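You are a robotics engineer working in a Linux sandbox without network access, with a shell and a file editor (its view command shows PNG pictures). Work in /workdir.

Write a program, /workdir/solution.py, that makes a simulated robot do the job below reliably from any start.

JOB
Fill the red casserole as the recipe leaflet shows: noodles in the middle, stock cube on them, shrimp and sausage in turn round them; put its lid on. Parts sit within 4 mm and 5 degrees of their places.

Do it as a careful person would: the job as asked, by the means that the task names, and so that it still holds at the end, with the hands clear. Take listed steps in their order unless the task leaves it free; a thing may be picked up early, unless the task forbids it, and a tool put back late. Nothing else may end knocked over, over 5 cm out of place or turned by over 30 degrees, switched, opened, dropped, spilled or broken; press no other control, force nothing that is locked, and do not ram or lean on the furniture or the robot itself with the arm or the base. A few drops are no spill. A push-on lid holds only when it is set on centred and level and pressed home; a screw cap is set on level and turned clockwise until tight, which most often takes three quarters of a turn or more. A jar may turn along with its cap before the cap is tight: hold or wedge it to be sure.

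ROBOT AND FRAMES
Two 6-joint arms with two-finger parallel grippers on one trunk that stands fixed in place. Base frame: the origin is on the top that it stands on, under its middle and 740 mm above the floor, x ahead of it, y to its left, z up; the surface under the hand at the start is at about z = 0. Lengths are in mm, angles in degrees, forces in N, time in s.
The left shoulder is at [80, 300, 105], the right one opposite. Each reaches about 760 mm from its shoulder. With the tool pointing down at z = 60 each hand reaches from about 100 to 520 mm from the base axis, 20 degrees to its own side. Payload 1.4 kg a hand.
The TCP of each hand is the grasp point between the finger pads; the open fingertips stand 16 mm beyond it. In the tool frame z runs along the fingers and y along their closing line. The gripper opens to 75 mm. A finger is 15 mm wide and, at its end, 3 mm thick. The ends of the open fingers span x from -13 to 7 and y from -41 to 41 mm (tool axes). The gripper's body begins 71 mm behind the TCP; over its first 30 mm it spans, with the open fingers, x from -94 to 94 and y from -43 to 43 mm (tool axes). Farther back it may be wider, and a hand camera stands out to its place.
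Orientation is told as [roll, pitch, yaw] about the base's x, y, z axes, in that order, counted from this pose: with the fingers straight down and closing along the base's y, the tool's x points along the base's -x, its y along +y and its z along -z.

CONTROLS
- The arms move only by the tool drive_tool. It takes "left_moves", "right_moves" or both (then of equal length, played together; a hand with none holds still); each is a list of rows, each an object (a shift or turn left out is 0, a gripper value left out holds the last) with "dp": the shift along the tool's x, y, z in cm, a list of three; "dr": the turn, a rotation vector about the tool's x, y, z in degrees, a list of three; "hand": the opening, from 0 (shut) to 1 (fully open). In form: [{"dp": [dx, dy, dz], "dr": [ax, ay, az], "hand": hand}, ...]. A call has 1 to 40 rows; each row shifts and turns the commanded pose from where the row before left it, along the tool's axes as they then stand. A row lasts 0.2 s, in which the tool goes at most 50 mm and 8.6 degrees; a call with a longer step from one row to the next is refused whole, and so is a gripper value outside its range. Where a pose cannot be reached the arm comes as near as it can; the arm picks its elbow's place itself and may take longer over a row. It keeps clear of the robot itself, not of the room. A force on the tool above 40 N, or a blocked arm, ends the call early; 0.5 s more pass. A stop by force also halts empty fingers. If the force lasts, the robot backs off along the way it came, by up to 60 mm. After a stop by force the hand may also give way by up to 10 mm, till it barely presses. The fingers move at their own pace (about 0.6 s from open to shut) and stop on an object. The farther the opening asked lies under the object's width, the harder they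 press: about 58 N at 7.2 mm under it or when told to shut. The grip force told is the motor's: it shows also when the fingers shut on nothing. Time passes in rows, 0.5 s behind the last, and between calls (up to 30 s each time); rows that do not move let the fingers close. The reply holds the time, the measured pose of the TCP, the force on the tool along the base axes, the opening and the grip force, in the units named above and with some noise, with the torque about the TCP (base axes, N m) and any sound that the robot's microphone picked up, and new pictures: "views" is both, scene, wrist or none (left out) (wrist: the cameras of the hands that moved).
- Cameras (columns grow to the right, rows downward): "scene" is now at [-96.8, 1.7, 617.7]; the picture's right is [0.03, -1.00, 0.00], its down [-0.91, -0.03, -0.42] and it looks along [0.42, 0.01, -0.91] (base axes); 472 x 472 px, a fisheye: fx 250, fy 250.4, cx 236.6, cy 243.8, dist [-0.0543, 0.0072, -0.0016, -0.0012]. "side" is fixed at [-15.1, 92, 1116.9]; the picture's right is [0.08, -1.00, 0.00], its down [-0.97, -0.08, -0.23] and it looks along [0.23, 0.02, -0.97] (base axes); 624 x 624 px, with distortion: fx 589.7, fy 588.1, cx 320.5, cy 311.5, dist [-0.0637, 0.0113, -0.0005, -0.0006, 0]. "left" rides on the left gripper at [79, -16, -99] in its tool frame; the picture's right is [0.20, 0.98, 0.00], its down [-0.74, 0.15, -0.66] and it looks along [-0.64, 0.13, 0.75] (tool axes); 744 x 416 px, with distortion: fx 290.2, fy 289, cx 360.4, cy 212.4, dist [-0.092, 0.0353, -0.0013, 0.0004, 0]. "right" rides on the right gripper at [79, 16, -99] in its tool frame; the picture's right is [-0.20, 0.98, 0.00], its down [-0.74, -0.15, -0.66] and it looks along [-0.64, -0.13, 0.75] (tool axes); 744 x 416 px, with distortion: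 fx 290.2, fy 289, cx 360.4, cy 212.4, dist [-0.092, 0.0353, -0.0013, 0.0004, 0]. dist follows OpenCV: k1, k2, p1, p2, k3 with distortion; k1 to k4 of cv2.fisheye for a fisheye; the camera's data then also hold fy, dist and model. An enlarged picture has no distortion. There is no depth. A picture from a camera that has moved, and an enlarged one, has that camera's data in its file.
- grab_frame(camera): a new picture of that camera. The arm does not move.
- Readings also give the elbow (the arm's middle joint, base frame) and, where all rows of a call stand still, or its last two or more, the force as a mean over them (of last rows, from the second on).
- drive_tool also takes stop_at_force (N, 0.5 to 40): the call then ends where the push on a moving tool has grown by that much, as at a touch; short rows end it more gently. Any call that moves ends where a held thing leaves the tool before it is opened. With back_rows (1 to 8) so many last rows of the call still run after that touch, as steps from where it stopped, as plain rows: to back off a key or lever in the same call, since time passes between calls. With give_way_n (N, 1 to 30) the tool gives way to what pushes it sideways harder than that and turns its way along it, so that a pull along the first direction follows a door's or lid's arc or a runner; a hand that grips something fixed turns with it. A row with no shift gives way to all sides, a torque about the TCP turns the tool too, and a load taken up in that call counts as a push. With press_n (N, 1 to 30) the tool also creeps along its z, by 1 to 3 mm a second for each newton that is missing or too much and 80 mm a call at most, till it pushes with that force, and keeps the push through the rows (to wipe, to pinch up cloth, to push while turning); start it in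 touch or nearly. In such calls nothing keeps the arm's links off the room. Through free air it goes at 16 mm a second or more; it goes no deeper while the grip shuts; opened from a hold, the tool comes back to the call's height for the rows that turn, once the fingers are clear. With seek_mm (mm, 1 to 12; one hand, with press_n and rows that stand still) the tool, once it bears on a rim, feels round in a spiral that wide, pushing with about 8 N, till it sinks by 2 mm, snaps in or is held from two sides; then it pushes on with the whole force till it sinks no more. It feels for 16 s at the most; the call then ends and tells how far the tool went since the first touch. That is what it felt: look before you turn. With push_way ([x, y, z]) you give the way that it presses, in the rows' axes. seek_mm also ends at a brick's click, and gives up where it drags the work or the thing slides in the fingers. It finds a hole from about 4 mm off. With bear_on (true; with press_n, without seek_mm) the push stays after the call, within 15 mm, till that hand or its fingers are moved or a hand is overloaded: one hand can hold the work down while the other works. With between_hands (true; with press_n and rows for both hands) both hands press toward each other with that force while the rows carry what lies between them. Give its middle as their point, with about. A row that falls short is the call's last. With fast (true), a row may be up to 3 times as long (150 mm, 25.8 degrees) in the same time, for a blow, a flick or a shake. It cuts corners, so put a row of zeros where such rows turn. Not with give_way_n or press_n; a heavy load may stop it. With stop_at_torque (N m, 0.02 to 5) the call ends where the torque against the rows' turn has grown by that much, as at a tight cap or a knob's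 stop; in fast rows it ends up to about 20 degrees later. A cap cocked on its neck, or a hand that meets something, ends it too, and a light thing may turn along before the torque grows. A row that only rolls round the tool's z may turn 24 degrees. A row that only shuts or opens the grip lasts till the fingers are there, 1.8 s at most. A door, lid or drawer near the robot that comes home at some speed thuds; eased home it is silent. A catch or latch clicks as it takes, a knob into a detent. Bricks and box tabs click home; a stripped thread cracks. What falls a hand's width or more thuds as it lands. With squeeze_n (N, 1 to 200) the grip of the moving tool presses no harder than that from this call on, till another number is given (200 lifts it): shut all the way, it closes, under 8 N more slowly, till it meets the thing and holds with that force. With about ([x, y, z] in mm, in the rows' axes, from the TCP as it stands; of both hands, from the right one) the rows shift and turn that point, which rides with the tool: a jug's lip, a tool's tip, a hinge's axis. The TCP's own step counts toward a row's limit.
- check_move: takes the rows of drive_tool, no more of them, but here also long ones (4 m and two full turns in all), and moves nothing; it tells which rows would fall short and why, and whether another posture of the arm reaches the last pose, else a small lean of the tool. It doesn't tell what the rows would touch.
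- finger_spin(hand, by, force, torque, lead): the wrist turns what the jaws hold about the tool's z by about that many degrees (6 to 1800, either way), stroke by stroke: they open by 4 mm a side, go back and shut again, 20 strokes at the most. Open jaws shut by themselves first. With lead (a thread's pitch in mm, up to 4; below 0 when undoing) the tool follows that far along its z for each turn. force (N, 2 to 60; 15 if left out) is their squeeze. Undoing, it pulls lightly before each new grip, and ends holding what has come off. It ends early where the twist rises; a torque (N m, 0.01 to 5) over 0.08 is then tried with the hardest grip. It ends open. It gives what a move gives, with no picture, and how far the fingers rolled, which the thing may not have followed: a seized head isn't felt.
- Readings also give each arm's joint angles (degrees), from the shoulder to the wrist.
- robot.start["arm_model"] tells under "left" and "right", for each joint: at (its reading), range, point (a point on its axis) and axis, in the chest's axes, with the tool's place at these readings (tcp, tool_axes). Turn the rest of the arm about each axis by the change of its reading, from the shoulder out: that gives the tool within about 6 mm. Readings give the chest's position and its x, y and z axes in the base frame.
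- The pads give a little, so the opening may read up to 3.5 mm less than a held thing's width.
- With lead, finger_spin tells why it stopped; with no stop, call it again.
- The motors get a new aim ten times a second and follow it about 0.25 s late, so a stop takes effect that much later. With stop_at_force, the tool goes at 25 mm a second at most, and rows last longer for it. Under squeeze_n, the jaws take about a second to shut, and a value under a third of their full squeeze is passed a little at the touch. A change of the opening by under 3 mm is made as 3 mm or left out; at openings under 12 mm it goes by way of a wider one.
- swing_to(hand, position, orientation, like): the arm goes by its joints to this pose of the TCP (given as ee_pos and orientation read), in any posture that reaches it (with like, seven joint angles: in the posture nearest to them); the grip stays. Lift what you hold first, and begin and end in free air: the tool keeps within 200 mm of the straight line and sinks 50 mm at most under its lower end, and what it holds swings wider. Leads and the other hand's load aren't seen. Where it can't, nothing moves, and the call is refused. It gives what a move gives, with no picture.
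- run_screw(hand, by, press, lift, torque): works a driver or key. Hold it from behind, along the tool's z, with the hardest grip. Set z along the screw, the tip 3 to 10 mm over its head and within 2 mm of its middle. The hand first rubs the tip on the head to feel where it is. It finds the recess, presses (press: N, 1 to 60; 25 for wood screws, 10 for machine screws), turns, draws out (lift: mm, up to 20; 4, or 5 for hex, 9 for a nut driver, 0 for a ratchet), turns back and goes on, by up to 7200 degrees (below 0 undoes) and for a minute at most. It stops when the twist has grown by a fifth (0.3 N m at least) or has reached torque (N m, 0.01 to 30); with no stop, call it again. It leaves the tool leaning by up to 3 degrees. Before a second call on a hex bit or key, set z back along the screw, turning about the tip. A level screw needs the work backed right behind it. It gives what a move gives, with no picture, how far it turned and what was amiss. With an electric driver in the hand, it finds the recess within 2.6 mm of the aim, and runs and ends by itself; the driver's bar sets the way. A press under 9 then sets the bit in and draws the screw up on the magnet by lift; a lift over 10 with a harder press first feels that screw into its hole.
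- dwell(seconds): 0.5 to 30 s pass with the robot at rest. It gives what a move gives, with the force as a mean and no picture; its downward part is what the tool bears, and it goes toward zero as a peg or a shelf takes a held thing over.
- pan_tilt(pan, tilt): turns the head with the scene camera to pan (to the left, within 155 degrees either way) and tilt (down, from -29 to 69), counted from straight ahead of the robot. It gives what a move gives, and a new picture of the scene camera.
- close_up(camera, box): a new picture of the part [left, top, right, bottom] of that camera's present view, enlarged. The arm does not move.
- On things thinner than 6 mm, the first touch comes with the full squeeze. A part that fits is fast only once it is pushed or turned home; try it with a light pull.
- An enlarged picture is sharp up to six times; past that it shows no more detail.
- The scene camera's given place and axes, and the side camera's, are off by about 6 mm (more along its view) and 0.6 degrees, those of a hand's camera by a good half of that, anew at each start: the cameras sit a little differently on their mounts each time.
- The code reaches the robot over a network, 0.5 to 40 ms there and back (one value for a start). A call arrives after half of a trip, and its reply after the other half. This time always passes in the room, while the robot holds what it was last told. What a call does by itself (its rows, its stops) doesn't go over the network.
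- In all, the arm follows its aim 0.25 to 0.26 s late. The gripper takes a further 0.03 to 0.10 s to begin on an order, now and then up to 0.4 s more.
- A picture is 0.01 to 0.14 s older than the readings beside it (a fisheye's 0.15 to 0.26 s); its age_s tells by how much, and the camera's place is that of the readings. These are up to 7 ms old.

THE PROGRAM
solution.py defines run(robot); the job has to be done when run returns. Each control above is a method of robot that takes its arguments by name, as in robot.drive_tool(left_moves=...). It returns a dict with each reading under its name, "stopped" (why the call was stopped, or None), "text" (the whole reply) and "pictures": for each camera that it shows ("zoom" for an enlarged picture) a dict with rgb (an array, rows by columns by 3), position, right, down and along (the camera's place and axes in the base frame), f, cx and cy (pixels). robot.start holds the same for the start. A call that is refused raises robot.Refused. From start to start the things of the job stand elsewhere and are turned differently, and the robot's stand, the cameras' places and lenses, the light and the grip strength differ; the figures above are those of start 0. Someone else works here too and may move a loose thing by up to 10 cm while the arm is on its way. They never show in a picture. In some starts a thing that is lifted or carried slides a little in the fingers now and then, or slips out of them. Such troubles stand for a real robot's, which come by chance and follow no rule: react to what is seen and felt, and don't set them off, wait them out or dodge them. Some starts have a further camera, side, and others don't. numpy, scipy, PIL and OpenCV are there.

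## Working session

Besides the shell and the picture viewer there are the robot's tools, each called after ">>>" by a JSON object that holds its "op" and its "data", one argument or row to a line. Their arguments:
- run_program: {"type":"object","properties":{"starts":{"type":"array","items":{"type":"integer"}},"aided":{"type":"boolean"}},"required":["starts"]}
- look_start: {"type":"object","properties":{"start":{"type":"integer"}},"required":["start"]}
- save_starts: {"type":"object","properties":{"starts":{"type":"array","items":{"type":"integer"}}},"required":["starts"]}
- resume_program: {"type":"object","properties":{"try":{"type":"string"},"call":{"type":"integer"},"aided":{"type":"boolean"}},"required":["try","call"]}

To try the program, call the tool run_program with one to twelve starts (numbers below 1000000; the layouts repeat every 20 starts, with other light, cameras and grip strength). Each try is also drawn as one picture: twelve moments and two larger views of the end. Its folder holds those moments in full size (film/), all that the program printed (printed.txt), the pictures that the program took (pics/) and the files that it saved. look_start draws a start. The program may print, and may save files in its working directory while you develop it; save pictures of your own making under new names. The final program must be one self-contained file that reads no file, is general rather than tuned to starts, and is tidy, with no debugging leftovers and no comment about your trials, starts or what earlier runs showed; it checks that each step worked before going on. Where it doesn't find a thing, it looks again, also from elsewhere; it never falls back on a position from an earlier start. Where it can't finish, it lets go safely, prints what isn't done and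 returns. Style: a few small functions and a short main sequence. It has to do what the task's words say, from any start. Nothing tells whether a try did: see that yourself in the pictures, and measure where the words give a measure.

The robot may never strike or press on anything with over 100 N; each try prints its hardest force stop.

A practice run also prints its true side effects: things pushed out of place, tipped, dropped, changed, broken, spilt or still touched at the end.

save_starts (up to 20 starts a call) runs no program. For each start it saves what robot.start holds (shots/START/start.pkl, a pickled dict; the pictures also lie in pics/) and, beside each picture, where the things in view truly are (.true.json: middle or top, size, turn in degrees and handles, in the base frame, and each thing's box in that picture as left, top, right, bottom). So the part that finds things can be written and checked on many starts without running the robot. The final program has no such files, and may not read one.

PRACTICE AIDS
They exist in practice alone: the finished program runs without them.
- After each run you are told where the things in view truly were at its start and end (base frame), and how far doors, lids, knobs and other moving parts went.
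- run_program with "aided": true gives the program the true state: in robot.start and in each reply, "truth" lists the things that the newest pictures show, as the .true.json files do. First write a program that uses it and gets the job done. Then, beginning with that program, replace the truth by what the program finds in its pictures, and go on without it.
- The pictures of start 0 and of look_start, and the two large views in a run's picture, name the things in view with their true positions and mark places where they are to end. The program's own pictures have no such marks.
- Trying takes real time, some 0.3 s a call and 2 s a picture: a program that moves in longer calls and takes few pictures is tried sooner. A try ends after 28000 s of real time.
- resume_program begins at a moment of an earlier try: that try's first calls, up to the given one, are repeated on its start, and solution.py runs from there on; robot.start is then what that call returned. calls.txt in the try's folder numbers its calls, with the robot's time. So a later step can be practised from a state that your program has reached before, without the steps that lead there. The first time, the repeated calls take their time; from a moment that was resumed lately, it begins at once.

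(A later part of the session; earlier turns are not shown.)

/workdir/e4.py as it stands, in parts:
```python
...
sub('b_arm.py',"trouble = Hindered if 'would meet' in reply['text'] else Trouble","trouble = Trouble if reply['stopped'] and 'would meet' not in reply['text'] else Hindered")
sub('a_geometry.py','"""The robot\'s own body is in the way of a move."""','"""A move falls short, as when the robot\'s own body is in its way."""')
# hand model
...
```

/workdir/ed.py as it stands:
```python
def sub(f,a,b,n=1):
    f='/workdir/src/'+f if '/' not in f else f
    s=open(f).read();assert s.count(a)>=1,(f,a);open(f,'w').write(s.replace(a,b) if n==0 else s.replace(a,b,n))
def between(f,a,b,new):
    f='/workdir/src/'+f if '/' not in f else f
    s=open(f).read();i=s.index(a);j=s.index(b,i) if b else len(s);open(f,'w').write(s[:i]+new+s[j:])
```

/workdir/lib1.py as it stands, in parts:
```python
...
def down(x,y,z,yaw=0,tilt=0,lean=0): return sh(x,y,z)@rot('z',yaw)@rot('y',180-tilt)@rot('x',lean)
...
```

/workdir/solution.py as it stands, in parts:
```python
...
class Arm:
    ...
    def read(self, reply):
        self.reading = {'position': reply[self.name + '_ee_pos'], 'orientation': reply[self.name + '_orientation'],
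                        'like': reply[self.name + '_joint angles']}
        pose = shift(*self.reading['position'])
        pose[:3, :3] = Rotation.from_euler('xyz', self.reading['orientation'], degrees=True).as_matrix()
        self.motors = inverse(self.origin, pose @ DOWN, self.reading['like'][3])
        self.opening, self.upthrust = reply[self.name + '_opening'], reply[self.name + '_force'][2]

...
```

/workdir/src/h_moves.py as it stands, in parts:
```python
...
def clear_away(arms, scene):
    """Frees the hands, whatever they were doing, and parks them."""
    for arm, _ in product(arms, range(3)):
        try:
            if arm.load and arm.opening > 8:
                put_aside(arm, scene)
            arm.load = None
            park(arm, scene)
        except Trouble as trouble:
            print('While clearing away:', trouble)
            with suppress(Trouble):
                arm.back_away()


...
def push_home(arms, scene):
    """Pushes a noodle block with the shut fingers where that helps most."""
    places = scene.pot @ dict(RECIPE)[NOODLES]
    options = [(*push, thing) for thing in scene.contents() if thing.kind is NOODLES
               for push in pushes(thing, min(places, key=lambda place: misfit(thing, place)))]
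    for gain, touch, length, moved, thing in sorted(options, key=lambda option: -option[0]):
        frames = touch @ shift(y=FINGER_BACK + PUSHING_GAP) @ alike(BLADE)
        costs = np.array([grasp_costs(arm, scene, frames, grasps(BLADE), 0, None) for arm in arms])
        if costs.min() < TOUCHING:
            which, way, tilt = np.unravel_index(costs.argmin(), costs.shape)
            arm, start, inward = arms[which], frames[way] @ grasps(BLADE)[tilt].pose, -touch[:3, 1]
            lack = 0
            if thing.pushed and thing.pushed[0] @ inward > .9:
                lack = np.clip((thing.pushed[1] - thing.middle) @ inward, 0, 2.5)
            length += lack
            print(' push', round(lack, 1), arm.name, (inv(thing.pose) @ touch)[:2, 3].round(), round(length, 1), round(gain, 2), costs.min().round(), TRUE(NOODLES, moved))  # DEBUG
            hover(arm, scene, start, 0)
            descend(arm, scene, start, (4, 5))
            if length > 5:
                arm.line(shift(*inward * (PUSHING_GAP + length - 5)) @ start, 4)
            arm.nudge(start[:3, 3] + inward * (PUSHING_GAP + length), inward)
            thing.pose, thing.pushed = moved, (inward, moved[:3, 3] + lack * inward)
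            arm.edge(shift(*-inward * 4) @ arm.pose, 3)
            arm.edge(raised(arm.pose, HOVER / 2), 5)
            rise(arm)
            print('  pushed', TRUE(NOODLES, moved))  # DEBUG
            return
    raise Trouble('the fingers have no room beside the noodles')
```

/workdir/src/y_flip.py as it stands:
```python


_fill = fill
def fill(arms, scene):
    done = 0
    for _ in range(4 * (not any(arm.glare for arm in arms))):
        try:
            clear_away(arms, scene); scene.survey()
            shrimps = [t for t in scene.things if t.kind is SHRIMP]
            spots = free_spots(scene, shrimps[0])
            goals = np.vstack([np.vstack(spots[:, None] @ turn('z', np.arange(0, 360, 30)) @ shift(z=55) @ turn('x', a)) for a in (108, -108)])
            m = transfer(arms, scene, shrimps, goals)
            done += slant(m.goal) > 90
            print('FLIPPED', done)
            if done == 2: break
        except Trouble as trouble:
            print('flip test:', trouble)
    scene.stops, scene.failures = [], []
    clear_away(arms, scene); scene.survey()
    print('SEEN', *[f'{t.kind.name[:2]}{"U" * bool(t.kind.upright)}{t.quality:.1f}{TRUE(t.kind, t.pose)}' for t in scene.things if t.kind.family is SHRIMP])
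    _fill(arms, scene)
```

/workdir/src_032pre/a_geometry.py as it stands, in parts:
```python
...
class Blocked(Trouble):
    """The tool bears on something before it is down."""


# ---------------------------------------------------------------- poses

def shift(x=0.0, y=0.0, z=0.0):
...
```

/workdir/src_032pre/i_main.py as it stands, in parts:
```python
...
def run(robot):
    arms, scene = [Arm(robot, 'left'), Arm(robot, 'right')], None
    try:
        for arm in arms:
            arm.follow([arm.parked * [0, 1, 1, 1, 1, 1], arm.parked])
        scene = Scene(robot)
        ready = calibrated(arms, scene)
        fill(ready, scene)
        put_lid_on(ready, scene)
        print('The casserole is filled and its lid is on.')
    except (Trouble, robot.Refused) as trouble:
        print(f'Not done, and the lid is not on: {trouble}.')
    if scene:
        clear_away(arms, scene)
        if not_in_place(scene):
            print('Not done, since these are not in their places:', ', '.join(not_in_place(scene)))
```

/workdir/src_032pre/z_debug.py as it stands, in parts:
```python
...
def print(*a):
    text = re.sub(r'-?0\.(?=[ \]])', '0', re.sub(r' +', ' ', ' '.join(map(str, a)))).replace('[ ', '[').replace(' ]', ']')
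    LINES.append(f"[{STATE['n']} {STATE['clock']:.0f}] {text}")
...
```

>>> {"op": "run_program", "data": {
  "starts": [119,96,61,80],
  "aided": true
}}

```text
start 119: the program ran to its end; ended at 1676 s after 1164 calls; force stops 0; side effects: none; picture: runs/033_start119/film.png
truly, at the start (base frame, mm): red casserole middle [271.0, 150.0, 34.0], turned -90.0 degrees; boiled shrimp middle [343.0, -153.0, 16.0], turned -83.0 degrees; smoked sausage chunk middle [141.0, -213.0, 17.0], turned 174.0 degrees; boiled shrimp middle [141.0, -91.0, 16.0], turned 10.0 degrees; smoked sausage chunk middle [213.0, -214.0, 19.0], turned -11.0 degrees; boiled shrimp middle [203.0, -28.0, 16.0], turned 90.0 degrees; smoked sausage chunk middle [477.0, -124.0, 14.0], turned 105.0 degrees; boiled shrimp middle [206.0, -103.0, 16.0], turned 170.0 degrees; smoked sausage chunk middle [388.0, -63.0, 23.0], turned -62.0 degrees; half noodle block middle [284.0, -55.0, 21.0], turned -3.0 degrees; half noodle block middle [563.0, -144.0, 12.0], turned -82.0 degrees; stock cube middle [397.0, -180.0, 19.0], turned 54.0 degrees; casserole lid middle [316.0, 398.0, 29.0], turned -90.0 degrees; three-armed spreader middle [369.0, -285.0, 14.0], turned -90.0 degrees; steel skewer middle [383.0, -407.0, 70.0], turned -90.0 degrees; green pepper square middle [277.0, -316.0, 11.0], turned -81.0 degrees
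truly, at the end (base frame, mm): red casserole middle [270.0, 151.0, 34.0], turned -89.0 degrees; boiled shrimp middle [241.0, 228.0, 12.0], turned -6.0 degrees; smoked sausage chunk middle [200.0, 179.0, 19.0], turned 74.0 degrees; boiled shrimp middle [345.0, 180.0, 12.0], turned -95.0 degrees; smoked sausage chunk middle [299.0, 221.0, 19.0], turned 139.0 degrees; boiled shrimp middle [296.0, 76.0, 12.0], turned 173.0 degrees; smoked sausage chunk middle [341.0, 122.0, 19.0], turned 95.0 degrees; boiled shrimp middle [192.0, 125.0, 12.0], turned 86.0 degrees; smoked sausage chunk middle [242.0, 81.0, 19.0], turned 75.0 degrees; half noodle block middle [270.0, 129.0, 17.0], turned -91.0 degrees; half noodle block middle [269.0, 175.0, 17.0], turned -91.0 degrees; stock cube middle [270.0, 153.0, 39.0], turned -180.0 degrees; casserole lid middle [269.0, 152.0, 89.0], turned -164.0 degrees; steel skewer middle [383.0, -407.0, 70.0], turned -90.0 degrees; steel skewer middle [382.0, -452.0, 70.0], turned -90.0 degrees; steel skewer middle [382.0, -494.0, 70.0], turned -90.0 degrees
cpu 305 again 2 ['[1163 1671] The casserole is filled and its lid is on.']

start 96: the program ran to its end; ended at 2441 s after 1565 calls; force stops 0; side effects: none; picture: runs/033_start96/film.png
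truly, at the start (base frame, mm): red casserole middle [330.0, 146.0, 34.0], turned -90.0 degrees; boiled shrimp middle [220.0, -12.0, 14.0], turned 163.0 degrees; smoked sausage chunk middle [212.0, -179.0, 18.0], turned 70.0 degrees; boiled shrimp middle [262.0, -95.0, 16.0], turned 10.0 degrees; smoked sausage chunk middle [324.0, -165.0, 23.0], turned -40.0 degrees; boiled shrimp middle [324.0, -31.0, 16.0], turned 90.0 degrees; smoked sausage chunk middle [397.0, -192.0, 23.0], turned 124.0 degrees; boiled shrimp middle [326.0, -106.0, 16.0], turned 170.0 degrees; smoked sausage chunk middle [528.0, -204.0, 18.0], turned 42.0 degrees; half noodle block middle [404.0, -58.0, 21.0], turned -3.0 degrees; half noodle block middle [502.0, -66.0, 21.0], turned -172.0 degrees; stock cube middle [575.0, -124.0, 10.0], turned -138.0 degrees; casserole lid middle [402.0, 411.0, 29.0], turned -88.0 degrees; green pepper square middle [377.0, -316.0, 11.0], turned -81.0 degrees; green pepper square middle [377.0, -254.0, 11.0], turned -90.0 degrees; small wooden board middle [376.0, -285.0, 3.0], turned -90.0 degrees
truly, at the end (base frame, mm): red casserole middle [330.0, 146.0, 34.0], turned -90.0 degrees; boiled shrimp middle [356.0, 69.0, 12.0], turned 175.0 degrees; smoked sausage chunk middle [259.0, 175.0, 19.0], turned -90.0 degrees; boiled shrimp middle [407.0, 173.0, 12.0], turned -95.0 degrees; smoked sausage chunk middle [358.0, 218.0, 19.0], turned 63.0 degrees; boiled shrimp middle [253.0, 121.0, 12.0], turned 86.0 degrees; smoked sausage chunk middle [300.0, 76.0, 19.0], turned -141.0 degrees; boiled shrimp middle [301.0, 224.0, 12.0], turned -5.0 degrees; smoked sausage chunk middle [401.0, 117.0, 19.0], turned 105.0 degrees; half noodle block middle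 [329.0, 169.0, 17.0], turned 92.0 degrees; half noodle block middle [331.0, 120.0, 17.0], turned -90.0 degrees; stock cube middle [330.0, 147.0, 39.0], turned -89.0 degrees; casserole lid middle [330.0, 146.0, 89.0], turned -131.0 degrees; sausage round middle [253.0, -316.0, 17.0], turned -90.0 degrees; cayenne jar middle [251.0, 575.0, 40.0], turned -90.0 degrees; skewer stand middle [331.0, -450.0, 78.0], turned -90.0 degrees
cpu 467 again 3 ['[1564 2437] The casserole is filled and its lid is on.']

start 61: the program ran to its end; ended at 1516 s after 1024 calls; force stops 0; side effects: none; picture: runs/033_start61/film.png
truly, at the start (base frame, mm): red casserole middle [262.0, 102.0, 34.0], turned -92.0 degrees; boiled shrimp middle [123.0, -67.0, 16.0], turned -131.0 degrees; smoked sausage chunk middle [114.0, -202.0, 23.0], turned -20.0 degrees; boiled shrimp middle [150.0, -149.0, 16.0], turned 8.0 degrees; smoked sausage chunk middle [210.0, -220.0, 23.0], turned -42.0 degrees; boiled shrimp middle [214.0, -86.0, 16.0], turned 88.0 degrees; smoked sausage chunk middle [442.0, -235.0, 14.0], turned 156.0 degrees; boiled shrimp middle [210.0, -147.0, 16.0], turned -95.0 degrees; smoked sausage chunk middle [308.0, -213.0, 23.0], turned -177.0 degrees; half noodle block middle [293.0, -116.0, 21.0], turned -5.0 degrees; half noodle block middle [375.0, -118.0, 21.0], turned 1.0 degrees; stock cube middle [482.0, -177.0, 10.0], turned 177.0 degrees; casserole lid middle [307.0, 358.0, 29.0], turned -92.0 degrees; three-armed spreader middle [369.0, -335.0, 14.0], turned -90.0 degrees; green pepper square middle [277.0, -304.0, 11.0], turned -90.0 degrees; steel skewer middle [383.0, -457.0, 70.0], turned -90.0 degrees
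truly, at the end (base frame, mm): red casserole middle [262.0, 102.0, 34.0], turned -92.0 degrees; boiled shrimp middle [237.0, 178.0, 12.0], turned -6.0 degrees; smoked sausage chunk middle [230.0, 33.0, 19.0], turned 18.0 degrees; boiled shrimp middle [288.0, 23.0, 12.0], turned 172.0 degrees; smoked sausage chunk middle [296.0, 171.0, 19.0], turned 73.0 degrees; boiled shrimp middle [183.0, 78.0, 12.0], turned 84.0 degrees; smoked sausage chunk middle [190.0, 134.0, 19.0], turned -33.0 degrees; boiled shrimp middle [340.0, 123.0, 12.0], turned -97.0 degrees; smoked sausage chunk middle [332.0, 68.0, 19.0], turned -145.0 degrees; half noodle block middle [261.0, 77.0, 17.0], turned -93.0 degrees; half noodle block middle [265.0, 125.0, 17.0], turned -91.0 degrees; stock cube middle [262.0, 100.0, 39.0], turned -91.0 degrees; casserole lid middle [261.0, 100.0, 89.0], turned -158.0 degrees; steel skewer middle [383.0, -457.0, 70.0], turned -90.0 degrees; steel skewer middle [382.0, -502.0, 70.0], turned -90.0 degrees; pepper jar middle [231.0, 525.0, 40.0], turned -65.0 degrees
cpu 207 again 1 ['[1023 1512] The casserole is filled and its lid is on.']

start 80: the program ran to its end; ended at 1985 s after 1351 calls; force stops 0; side effects: none; picture: runs/033_start80/film.png
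truly, at the start (base frame, mm): red casserole middle [271.0, 150.0, 34.0], turned -90.0 degrees; boiled shrimp middle [155.0, -26.0, 16.0], turned -69.0 degrees; smoked sausage chunk middle [89.0, -162.0, 17.0], turned -84.0 degrees; boiled shrimp middle [121.0, -96.0, 16.0], turned 137.0 degrees; smoked sausage chunk middle [212.0, -174.0, 23.0], turned -115.0 degrees; boiled shrimp middle [211.0, -24.0, 16.0], turned 91.0 degrees; smoked sausage chunk middle [311.0, -167.0, 23.0], turned 121.0 degrees; boiled shrimp middle [215.0, -99.0, 16.0], turned 171.0 degrees; smoked sausage chunk middle [273.0, -97.0, 23.0], turned -4.0 degrees; half noodle block middle [571.0, -150.0, 12.0], turned 147.0 degrees; half noodle block middle [363.0, -69.0, 21.0], turned -111.0 degrees; stock cube middle [365.0, -204.0, 11.0], turned 9.0 degrees; casserole lid middle [247.0, 407.0, 29.0], turned 87.0 degrees; three-armed spreader middle [369.0, -285.0, 14.0], turned -90.0 degrees; steel skewer middle [383.0, -407.0, 70.0], turned -90.0 degrees; green pepper square middle [277.0, -316.0, 11.0], turned -81.0 degrees
truly, at the end (base frame, mm): red casserole middle [272.0, 152.0, 34.0], turned -89.0 degrees; boiled shrimp middle [247.0, 228.0, 12.0], turned -3.0 degrees; smoked sausage chunk middle [201.0, 179.0, 19.0], turned 133.0 degrees; boiled shrimp middle [347.0, 181.0, 12.0], turned -96.0 degrees; smoked sausage chunk middle [302.0, 223.0, 19.0], turned -1.0 degrees; boiled shrimp middle [196.0, 125.0, 12.0], turned 86.0 degrees; smoked sausage chunk middle [244.0, 80.0, 19.0], turned -90.0 degrees; boiled shrimp middle [302.0, 77.0, 12.0], turned 174.0 degrees; smoked sausage chunk middle [344.0, 122.0, 19.0], turned -124.0 degrees; half noodle block middle [271.0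, 175.0, 17.0], turned -88.0 degrees; half noodle block middle [272.0, 129.0, 17.0], turned -88.0 degrees; stock cube middle [271.0, 149.0, 39.0], turned -90.0 degrees; casserole lid middle [272.0, 152.0, 89.0], turned 24.0 degrees; steel skewer middle [383.0, -407.0, 70.0], turned -90.0 degrees; steel skewer middle [382.0, -452.0, 70.0], turned -90.0 degrees; steel skewer middle [382.0, -494.0, 70.0], turned -90.0 degrees
cpu 268 again 1 ['[1350 1980] The casserole is filled and its lid is on.']
```

```bash
cd /workdir; python3 score.py runs/033_*; for s in 119 96 61 80; do echo == $s; grep "Looking again\|STOP\|FLIP\|SEEN\|flip test\| move shrimp" runs/033_start$s/dbg.txt | cut -c1-170; done
```

```text
033_start119 no1.8/-2 no0.6/-2 sh1.0/0 sh1.3/-1 sh3.3/1 sh2.6/-2 sa1.1 sa1.8 sa1.5 sa1.5 st2.0/-1 lid1.4 z89 t0
033_start61 no1.2/-1 no2.3/1 sh3.5/1 sh1.3/2 sh1.8/2 sh2.4/0 sa2.2 sa2.4 sa2.1 sa1.0 st2.0/1 lid2.2 z89 t0
033_start80 no0.9/1 no1.0/1 sh1.0/-1 sh3.4/2 sh1.4/1 sh1.8/-1 sa2.0 sa2.0 sa1.2 sa0.5 st3.2/-1 lid0.0 z89 t0
033_start96 no2.4/0 no1.3/2 sh0.7/1 sh2.5/1 sh2.2/2 sh1.3/1 sa0.3 sa1.6 sa0.3 sa1.2 st1.0/1 lid0.0 z89 t0
== 119
[57 92] SEEN sh0.8<1.9 -0.1 -0.6 -6 t0> sh0.8<2.2 -0.9 -0.6 -5 t0> sh0.8<1.7 -0.6 -0.6 10 t0> sh0.8<2.9 -1.3 -0.6 -10 t0>
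[214 324]  move shrimp [203. -97. 17.] right 31 -> [191. 128. 12.] 0.0
[250 378]  move shrimp [200 -23. 17.] right 32 -> [294. 79. 12.] 0.0
[295 438]  move shrimp [294. 78. 13.] right 39 -> [294. 79. 12.] 0.0
[366 543]  move shrimp [138. -86. 17.] left 60 -> [240 232. 12.] 0.0
[369 562] Looking again: the shrimp is not where it was
[389 583]  move shrimp [336. -146. 17.] right 77 -> [285. -109. 16.] 0.0
[438 649]  move shrimp [242. 234. 13.] left 70 -> [240 232. 12.] 0.0
[440 659] Looking again: the shrimp is not where it was
[461 678]  move shrimp [242. 234. 13.] right 97 -> [240 232. 12.] 0.0
[512 741]  move shrimp [241. 233. 13.] right 73 -> [240 232. 12.] 0.0
[561 824]  move shrimp [137. -87. 17.] right 51 -> [343. 182. 12.] 0.0
[606 895]  move shrimp [343. 180 13.] right 55 -> [343. 182. 12.] 0.0
== 96
[58 87]  move shrimp [269. -93. 17.] right 56 -> [195. -85. 8.] 0.0
[85 150] FLIPPED 0
[92 156]  move shrimp [195. -84. 8.] left 26 -> [285. -100 64.] 108.0
[115 200] FLIPPED 1
[122 207]  move shrimp [332. -31. 17.] left 56 -> [165. -115. 55.] 108.0
[141 262] STOP None ["row 6 (row 6: the arm would meet the robot's body; short by 7.0 mm and 0.0 degrees)"] [-103.1 46.4 82.6 65.3 -63.3 71.5] [-102.8 42. 80.7 70.6 -62. 
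[142 263] flip test: the left arm was stopped: it fell short
[155 286]  move shrimp [337. -104. 17.] right 57 -> [165. -55. 8.] 0.0
[181 346] FLIPPED 1
[187 351] SEEN sh0.7<0.3 -0.1 -0.6 7 t0> sh0.7<0.3 -0.5 -0.6 9 t0> sh0.6<0.0 -0.1 1.9 6 t32> shU0.8<1.6 0.3 -1.4 91 t172>
[356 573]  move shrimp [166. -57. 8.] left 49 -> [367. 71. 12.] 0.0
[388 642]  move shrimp [195. -82. 8.] left 32 -> [312. 224. 12.] 0.0
[429 702]  move shrimp [310 225. 12.] left 68 -> [312. 224. 12.] 0.0
[441 727] Looking again: the left hand does not get down
[456 748]  move shrimp [153. -171. 8.] right 64 -> [165. -55. 8.] 0.0
[491 813]  move shrimp [164. -56. 8.] left 32 -> [263. 120 12.] 0.0
[533 869]  move shrimp [260 121. 13.] left 49 -> [263. 120 12.] 0.0
[575 920]  move shrimp [270 -99. 16.] left 79 -> [270 -115. 64.] 108.0
[604 1003] Looking again: the fingers have no room beside the shrimp
[620 1026]  move shrimp [268. -98. 16.] right 91 -> [300 -55. 64.] 108.0
[647 1094] Looking again: the fingers have no room beside the shrimp
[662 1112]  move shrimp [225. -11. 12.] right 100 -> [330 -55. 16.] 0.0
[715 1201]  move shrimp [168. -114. 8.] left 49 -> [367. 71. 12.] 0.0
[757 1273]  move shrimp [268. -100 15.] right 151 -> [195. -25. 8.] 0.0
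[801 1333]  move shrimp [194. -25. 8.] left 130 -> [180 20 8.] 0.0
[835 1392]  move shrimp [182. 24. 8.] left 131 -> [150 -10 8.] 0.0
[868 1453]  move shrimp [149. -8. 8.] left 77 -> [285. -40 64.] 108.0
[908 1524]  move shrimp [272. -35. 17.] right 78 -> [285. -40 16.] 0.0
[939 1575]  move shrimp [284. -40 17.] left 49 -> [416. 174. 12.] 0.0
[986 1639]  move shrimp [414. 177. 13.] left 71 -> [416. 174. 12.] 0.0
== 61
[58 88]  move shrimp [201. -149. 17.] right 23 -> [150 -89. 64.] 108.0
[76 126] STOP None [" row 3 (row 3: the arm would meet the robot's body; short by 4.0 mm and 0.0 degrees)"] [107.8 5.8 129.9 74.7 56.5 -61.8] [93.5 -3.4 136.9 55.2 60.5 -
[77 126] flip test: the right arm was stopped: it fell short
[89 146]  move shrimp [115. -69. 17.] right 18 -> [150 -89. 64.] 108.0
[106 184] STOP None [" row 37 (row 37: the arm would meet the robot's body; short by 3.0 mm and 0.0 degrees)"] [106.6 8.7 127.3 77.8 55.7 -61.2] [93.1 0.2 133.6 59.6 59.8
[107 184] flip test: the right arm was stopped: it fell short
[119 204]  move shrimp [374. -224. 17.] right 35 -> [180 -162. 64.] 108.0
[145 249] FLIPPED 1
[152 254]  move shrimp [204. -91. 17.] right 24 -> [375. -222. 64.] 108.0
[174 294] flip test: the right hand does not get down
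[186 315] SEEN sh0.8<0.0 -0.7 -1.0 2 t0> sh0.8<-0.3 0.4 -0.8 1 t0> sh0.8<0.0 0.3 -0.5 -8 t0> shU0.8<-0.8 1.7 -1.4 96 t172> sh0.5<33.5 197.0 7.5 -101 t172>
[260 423] STOP None [" row 1 (row 1: the arm can't take that pose from this posture; short by 0.0 mm and 4.0 degrees)"] [66. 46.8 56.2 68. 17.5 64.8] [65.8 49.1 55.2 70.1
[305 476]  move shrimp [149. -93. 17.] left 31 -> [233. 175. 12.] 0.0
[346 530]  move shrimp [207. -90 17.] left 30 -> [179. 75. 12.] 0.0
[386 580]  move shrimp [143. -150 17.] right 46 -> [334. 121. 12.] 0.0
[425 649]  move shrimp [282. 18. 13.] right 71 -> [280 20 12.] 0.0
[474 716]  move shrimp [183. -183. 16.] left 82 -> [165. -87. 64.] 108.0
[509 784]  move shrimp [151. -84. 17.] right 77 -> [210 -132. 16.] 0.0
[541 844]  move shrimp [212. -133. 17.] right 48 -> [334. 121. 12.] 0.0
[583 909]  move shrimp [336. 118. 13.] left 72 -> [334. 121. 12.] 0.0
[791 1210] STOP None [" row 1 (row 1: the arm can't take that pose from this posture; short by 0.0 mm and 3.0 degrees)"] [63.1 37.7 73.9 65.8 -36.3 -102.9] [63.3 39.6 74.
[822 1257] STOP None ["row 1 (row 1: the arm would meet the robot's body; short by 6.0 mm and 1.0 degrees)"] [-75.7 45.8 60.8 59.8 40.2 59.8] [-75.2 42.8 61.7 57.6 38.7 6
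[834 1268] STOP None ["row 1 (row 1: the arm would meet the robot's body; short by 28.0 mm and 3.0 degrees)"] [-75.9 45.2 68.6 52.7 39.8 61.7] [-75.5 42.9 68.8 51.7 38.5 
[876 1322] Looking again: the stock cube is not where it was
== 80
[59 91]  move shrimp [204. -23. 17.] right 25 -> [360 -139. 64.] 108.0
[70 113] STOP None [" row 2 (row 2: the arm would meet the robot's body; short by 11.0 mm and 0.0 degrees)"] [77. 4.4 129.6 30.4 40.5 69.2] [76.9 2. 127.6 34.6 42.1 68.8]
[71 114] flip test: the right hand does not get down
[80 120]  move shrimp [148. -26. 17.] right 26 -> [360 -139. 64.] 108.0
[103 161] flip test: the right hand does not get down
[116 182]  move shrimp [114. -95. 17.] left 26 -> [225. -49. 64.] 108.0
[141 227] FLIPPED 1
[148 234]  move shrimp [447. -104. 8.] right 41 -> [150 -109. 64.] 108.0
[172 274] flip test: the right hand does not get down
[184 295] SEEN shU0.9<0.9 0.0 -1.5 94 t172> sh0.8<0.2 -1.6 -0.6 0 t0> sh0.8<1.3 -0.5 -0.6 12 t0> sh0.8<4.2 -0.8 -0.6 -2 t0>
[326 499]  move shrimp [265. -12. 17.] left 31 -> [189. 124. 12.] 0.0
[367 555]  move shrimp [208. -97. 17.] right 32 -> [292. 74. 12.] 0.0
[471 700]  move shrimp [294. 76. 13.] right 39 -> [292. 74. 12.] 0.0
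[514 761]  move shrimp [449. -110 8.] right 50 -> [238. 227. 12.] 0.0
[556 830]  move shrimp [206. -51. 16.] right 89 -> [165. -94. 64.] 108.0
[571 876] STOP None [" row 3 (row 3: the arm would meet the robot's body; short by 6.0 mm and 0.0 degrees)"] [107.1 -0.1 134.1 69.9 53.3 -59.3] [97.3 -7.4 139.3 55.7 55.8
[572 877] Looking again: the right arm was stopped: it fell short
[593 911]  move shrimp [375. -15. 16.] left 89 -> [165. -94. 64.] 108.0
[628 972]  move shrimp [136. -99. 17.] right 49 -> [342. 177. 12.] 0.0
[671 1039]  move shrimp [344. 172. 13.] right 53 -> [342. 177. 12.] 0.0
```

```bash
cd /workdir; python3 score.py runs/03[0-3]_* > o1.txt; python3 - <<'E'
import re,numpy as np
D={}
for l in open('/workdir/o1.txt'):
    if '!' in l or '?' in l or 'z89' not in l: print('SKIP',l[:150]);continue
    for k,d,y in re.findall(r' (no|sh|sa|st|lid)(\d+\.\d)(?:/(-?\d+))?',l): D.setdefault(k,[]).append((float(d),abs(float(y or 0))))
for k,v in D.items():
    v=np.array(v);print(k,len(v),np.percentile(v[:,0],[50,90,97,100]).round(1),np.percentile(v[:,1],[50,90,97,100]))
E
awk 'length>120{print FILENAME": "FNR": "length}' src/[a-i]_*.py | head -40; grep -n "DEBUG" src/[a-i]_*.py | cut -c1-90
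```

```text
SKIP 030_start51 no1.6/0 no2.2/2 sh1.1/1 sh1.3/-1 sh2.7/3 sh3.4/0 sa3.4 sa0.3 sa1.7 sa1.2! st1.4/0 lid2.2 z89 t0

SKIP 030_start66 no1.2/-1 no2.3/-2 sh4.1/0! sh2.5/1 sh1.1/0 sh2.5/0 sa2.1 sa2.6 sa2.6 sa1.3 st2.2/-1 lid3.0 z89 t0

SKIP 030_start79 no0.8/0 no3.0/1 sh1.3/0 sh2.5/3 sh2.3/1 sh2.5/2 sa1.0 sa1.0 sa108.2! sa1.6! st354.2/-36! lid251.1 z29 t0

SKIP 031_start61 no2.3/0 no2.6/0 sh1.3/1 sh2.4/0 sh0.6/-1 sh0.9/1 sa2.2 sa1.1 sa0.8 sa1.2 st2.2/1 lid259.9 z29 t0

SKIP 031_start71 no0.5/2 no1.8/2 sh1.5/1 sh2.4/2 sh2.8/1 sh2.6/2 sa1.6 sa0.7 sa1.6! sa3.6 st2.2/0 lid1.0 z89 t0

SKIP 031_start77 no1.6/1 no1.3/2 sh1.9/0 sh1.3/-1 sh2.0/3 sh1.3/0 sa1.2 sa0.3 sa2.3 sa0.7! st1.4/0 lid0.0 z89 t0

SKIP 031_start78 no1.3/1 no2.6/0 sh1.6/2 sh1.3/1 sh1.1/1 sh2.4/2 sa1.7 sa1.6! sa2.8 sa1.5 st0.0/1 lid2.0 z89 t0

SKIP 031_start79 no1.8/2 no0.2/2 sh1.7/2 sh1.1/2 sh2.2/1 sh0.3/2 sa1.0 sa1.0 sa3.4! sa1.2! st1.0/0 lid1.0 z89 t0

SKIP 031_start99 no1.0/1 no2.1/1 sh1.9/1 sh1.1/2 sh1.7/0 sh1.1/2 sa1.6 sa2.0 sa1.0 sa1.0! st1.0/0 lid0.0 z89 t0

SKIP 032_start119 no8.2/1! no3.7/-1 sh250.8/-174! sh257.6/96! sh151.1/6! sh139.2/-84! sa189.4! sa297.2! sa306.7! sa203.9! st353.2/-36! lid252.0 z29 t0

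SKIP 032_start96 no3.0/-2 no2.4/-1 sh1.9/1 sh0.9/1 sh0.9/0 sh113.9/-90! sa294.9! sa386.6! sa349.4! sa244.1! st364.6/42! lid274.6 z29 t0

no 58 [1.5 2.7 3.  3.1] [1.   2.   3.29 4.  ]
sh 116 [1.3 2.4 3.4 3.5] [1. 2. 2. 3.]
sa 116 [1.6 2.6 3.  3.6] [0. 0. 0. 0.]
st 29 [1.4 2.  2.4 3.2] [1. 1. 1. 1.]
lid 29 [2.  2.2 2.3 2.8] [0. 0. 0. 0.]
src/b_arm.py: 279: 161
src/c_casserole.py: 92: 125
src/h_moves.py: 77: 141
src/h_moves.py: 171: 140
src/h_moves.py: 187: 143
src/h_moves.py: 200: 164
src/h_moves.py: 202: 171
src/h_moves.py: 218: 172
src/h_moves.py: 240: 229
src/h_moves.py: 303: 171
src/h_moves.py: 347: 180
src/b_arm.py:279:                print('STOP', reply['stopped'], [x[58:170] for x in reply
src/c_casserole.py:92:    print('cal', arm.name, len(sightings), np.percentile(error, [50,
src/h_moves.py:32:    print('  ring', untwist(inv(scene.pot) @ pot).round(1), marks.shape[
src/h_moves.py:77:    print('  insp', *[f'{t.kind.name[:2]}{t.quality:.1f}{TRUE(t.kind, t.
src/h_moves.py:115:    print('  size', kind.name, (pose[:3, 3] - before).round(1), round(q
src/h_moves.py:148:    if norm(lack[:3]) > 3: print('  LACK', lack.round(1), arm.upthrust)
src/h_moves.py:171:    print('  meas', kind.name[:3], bool(kind.upright) * 'L', 'tilt', sl
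src/h_moves.py:187:        print('  hover', untwist(inv(move.frame) @ frame).round(1), 'co
src/h_moves.py:200:    NOTE('take', arm=arm.name, kind=thing.kind.name, tool=arm.pose, pla
src/h_moves.py:202:    print('  grip', round(arm.opening, 1), 'of', round(grasp.width, 1),
src/h_moves.py:218:    print('  held', untwist(inv(load.hold) @ inv(arm.pose) @ pose).roun
src/h_moves.py:220:        print('  SLID')  # DEBUG
src/h_moves.py:240:    NOTE('down', arm=arm.name, kind=kind.name, tool=arm.pose, plan=tool
src/h_moves.py:242:    print('  down', *text, TRUE(kind, goal))  # DEBUG
src/h_moves.py:303:        print(' move', move.thing.kind.name, move.thing.middle.round(),
src/h_moves.py:347:            print(' push', round(lack, 1), arm.name, (inv(thing.pose) @
src/h_moves.py:357:            print('  pushed', TRUE(NOODLES, moved))  # DEBUG
src/i_main.py:62:            print(' '.join(f'{t.kind.name[:2]}{scene.astray(t):.2f}' for 
src/i_main.py:97:            print(' lid', knob and ((knob.pose - seat)[:3, 3], knob.quali
```

```bash
cd /workdir; grep -l Traceback runs/0[23]*/dbg.txt; grep -h -i "warning" runs/03*/printed.txt | sort | uniq -c | head; cp -r src src_033; mv src/y_flip.py y_flip.py
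python3 - <<'E'
from ed import *
between('d_things.py',"@dataclass(eq=False)\nclass Kind:","    @property\n    def family",'''@dataclass(eq=False)
class Kind:
    name: str
    half: tuple                 # half its size
    rounding: float             # the corner radius of its outline from above
    pieces: list                # point sets whose convex hulls make up its shape
    turns: int                  # how often it looks the same in a full turn
    warmth: tuple = ()          # the range of its colour, from the end that is nearer to zero
    reddest: tuple = (-9, 9)    # the range of its warmest part
    glossy: bool = False        # whether its lower half takes on the colour of the ground
    sheen: float = 0            # how far it seems to stand off the casserole's wall because it mirrors it
    grip_yaws: tuple = ()       # ways in which the fingers may close on it
    rough_yaws: tuple = ()      # further ways, in which it may turn as they close
    tip_gap: float = 6          # how far the fingertips stay above its foot
    squeeze: float = 6          # N
    upright: 'Kind' = None      # what it is when set right, if it lies on its side or back
    righting: tuple = ()        # how far it is then tipped, and how high it is held, to be let go

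''')
E
cat > fin.sh <<'E'
#!/bin/bash
cd /workdir; cat src/[a-i]_*.py | grep -v "# DEBUG" > solution.py; python3 unused.py; awk 'length>120{print FNR": "length}' solution.py; wc -l solution.py; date
E
chmod +x fin.sh
cat > unused.py <<'E'
import ast,re,builtins
s=open('/workdir/solution.py').read();t=ast.parse(s)
loads={n.id for n in ast.walk(t) if isinstance(n,ast.Name) and isinstance(n.ctx,ast.Load)}
attrs={n.attr for n in ast.walk(t) if isinstance(n,ast.Attribute) and isinstance(n.ctx,ast.Load)}
top=set()
for n in t.body:
    if isinstance(n,(ast.FunctionDef,ast.ClassDef)): top.add(n.name)
    elif isinstance(n,ast.Assign): top|={x.id for a in n.targets for x in ast.walk(a) if isinstance(x,ast.Name)}
    elif isinstance(n,(ast.Import,ast.ImportFrom)): top|={(a.asname or a.name) for a in n.names}
print('unused top',top-loads)
for c in [n for n in t.body if isinstance(n,ast.ClassDef)]:
    for m in c.body:
        nm=m.name if isinstance(m,ast.FunctionDef) else m.target.id if isinstance(m,ast.AnnAssign) else None
        if nm and nm not in attrs and nm!='__init__': print('unused member',c.name,nm)
print('attrs stored, never read',{n.attr for n in ast.walk(t) if isinstance(n,ast.Attribute) and isinstance(n.ctx,ast.Store)}-attrs)
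def fns(b):
    for n in b:
        if isinstance(n,ast.FunctionDef): yield n
        elif isinstance(n,ast.ClassDef): yield from fns(n.body)
for f in fns(t.body):
    st={n.id for n in ast.walk(f) if isinstance(n,ast.Name) and isinstance(n.ctx,ast.Store)}|{a.arg for a in ast.walk(f) if isinstance(a,ast.arg)}|{n.name for n in ast.walk(f) if isinstance(n,(ast.FunctionDef,ast.ExceptHandler)) and n is not f and n.name}
    ld={n.id for n in ast.walk(f) if isinstance(n,ast.Name) and isinstance(n.ctx,ast.Load)}
    if st-ld-{'_','self'}: print('unused local',f.name,st-ld-{'_','self'})
    if ld-st-top-set(dir(builtins)): print('UNDEFINED',f.name,ld-st-top-set(dir(builtins)))
print('longest',sorted([(f.end_lineno-f.lineno+1,f.name) for f in fns(t.body)])[-8:])
E
./fin.sh
```

```text
unused top {'run'}
attrs stored, never read set()
unused local push_home {'gain'}
longest [(20, 'grasps'), (21, 'calibration_postures'), (21, 'follow'), (21, 'set_down'), (22, 'inspect'), (23, 'calibrate'), (24, 'travel'), (26, 'push_home')]
1939 solution.py
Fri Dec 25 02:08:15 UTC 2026
```

```bash
cd /workdir; python3 - <<'E'
from ed import *
sub('h_moves.py',"    for gain, touch, length, moved, thing in sorted","    for _, touch, length, moved, thing in sorted")
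sub('h_moves.py',"round(length, 1), round(gain, 2), ","round(length, 1), ")
sub('a_geometry.py','''    """The tool bears on something before it is down."""
''','''    """The tool bears on something before it is down."""


FAULTS = (Trouble, ValueError, cv2.error)     # the last two come of a picture that gives a fit nothing to work on
''')
sub('i_main.py',"        except Trouble as trouble:\n            print('Looking again:'","        except FAULTS as trouble:\n            print('Looking again:'",0)
sub('i_main.py',"            except Trouble as trouble:\n                print('Looking again:'","            except FAULTS as trouble:\n                print('Looking again:'",0)
sub('i_main.py',"except (Trouble, robot.Refused) as trouble:","except (*FAULTS, robot.Refused) as trouble:")
E
./fin.sh; grep -n "FAULTS\|except " solution.py; grep -n "open(\|pickle\|truth\|DEBUG\|NOTE\|TRUE" solution.py; grep -n "print(" solution.py; cp solution.py final_a.py
```

```text
unused top {'run'}
attrs stored, never read set()
longest [(20, 'grasps'), (21, 'calibration_postures'), (21, 'follow'), (21, 'set_down'), (22, 'inspect'), (23, 'calibrate'), (24, 'travel'), (26, 'push_home')]
1942 solution.py
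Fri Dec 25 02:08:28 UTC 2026
30:FAULTS = (Trouble, ValueError, cv2.error)     # the last two come of a picture that gives a fit nothing to work on
374:            except self.robot.Refused as refusal:
1021:        except Hindered:
1725:        except Trouble as trouble:
1749:    except Trouble:
1843:    except Trouble:
1863:        except FAULTS as trouble:
1902:        except FAULTS as trouble:
1915:            except FAULTS as trouble:
1937:    except (*FAULTS, robot.Refused) as trouble:
1726:            print('While clearing away:', trouble)
1864:            print('Looking again:', trouble)
1903:            print('Looking again:', trouble)
1916:                print('Looking again:', trouble)
1936:        print('The casserole is filled and its lid is on.')
1938:        print(f'Not done, and the lid is not on: {trouble}.')
1942:            print('Not done, since these are not in their places:', ', '.join(not_in_place(scene)))
```

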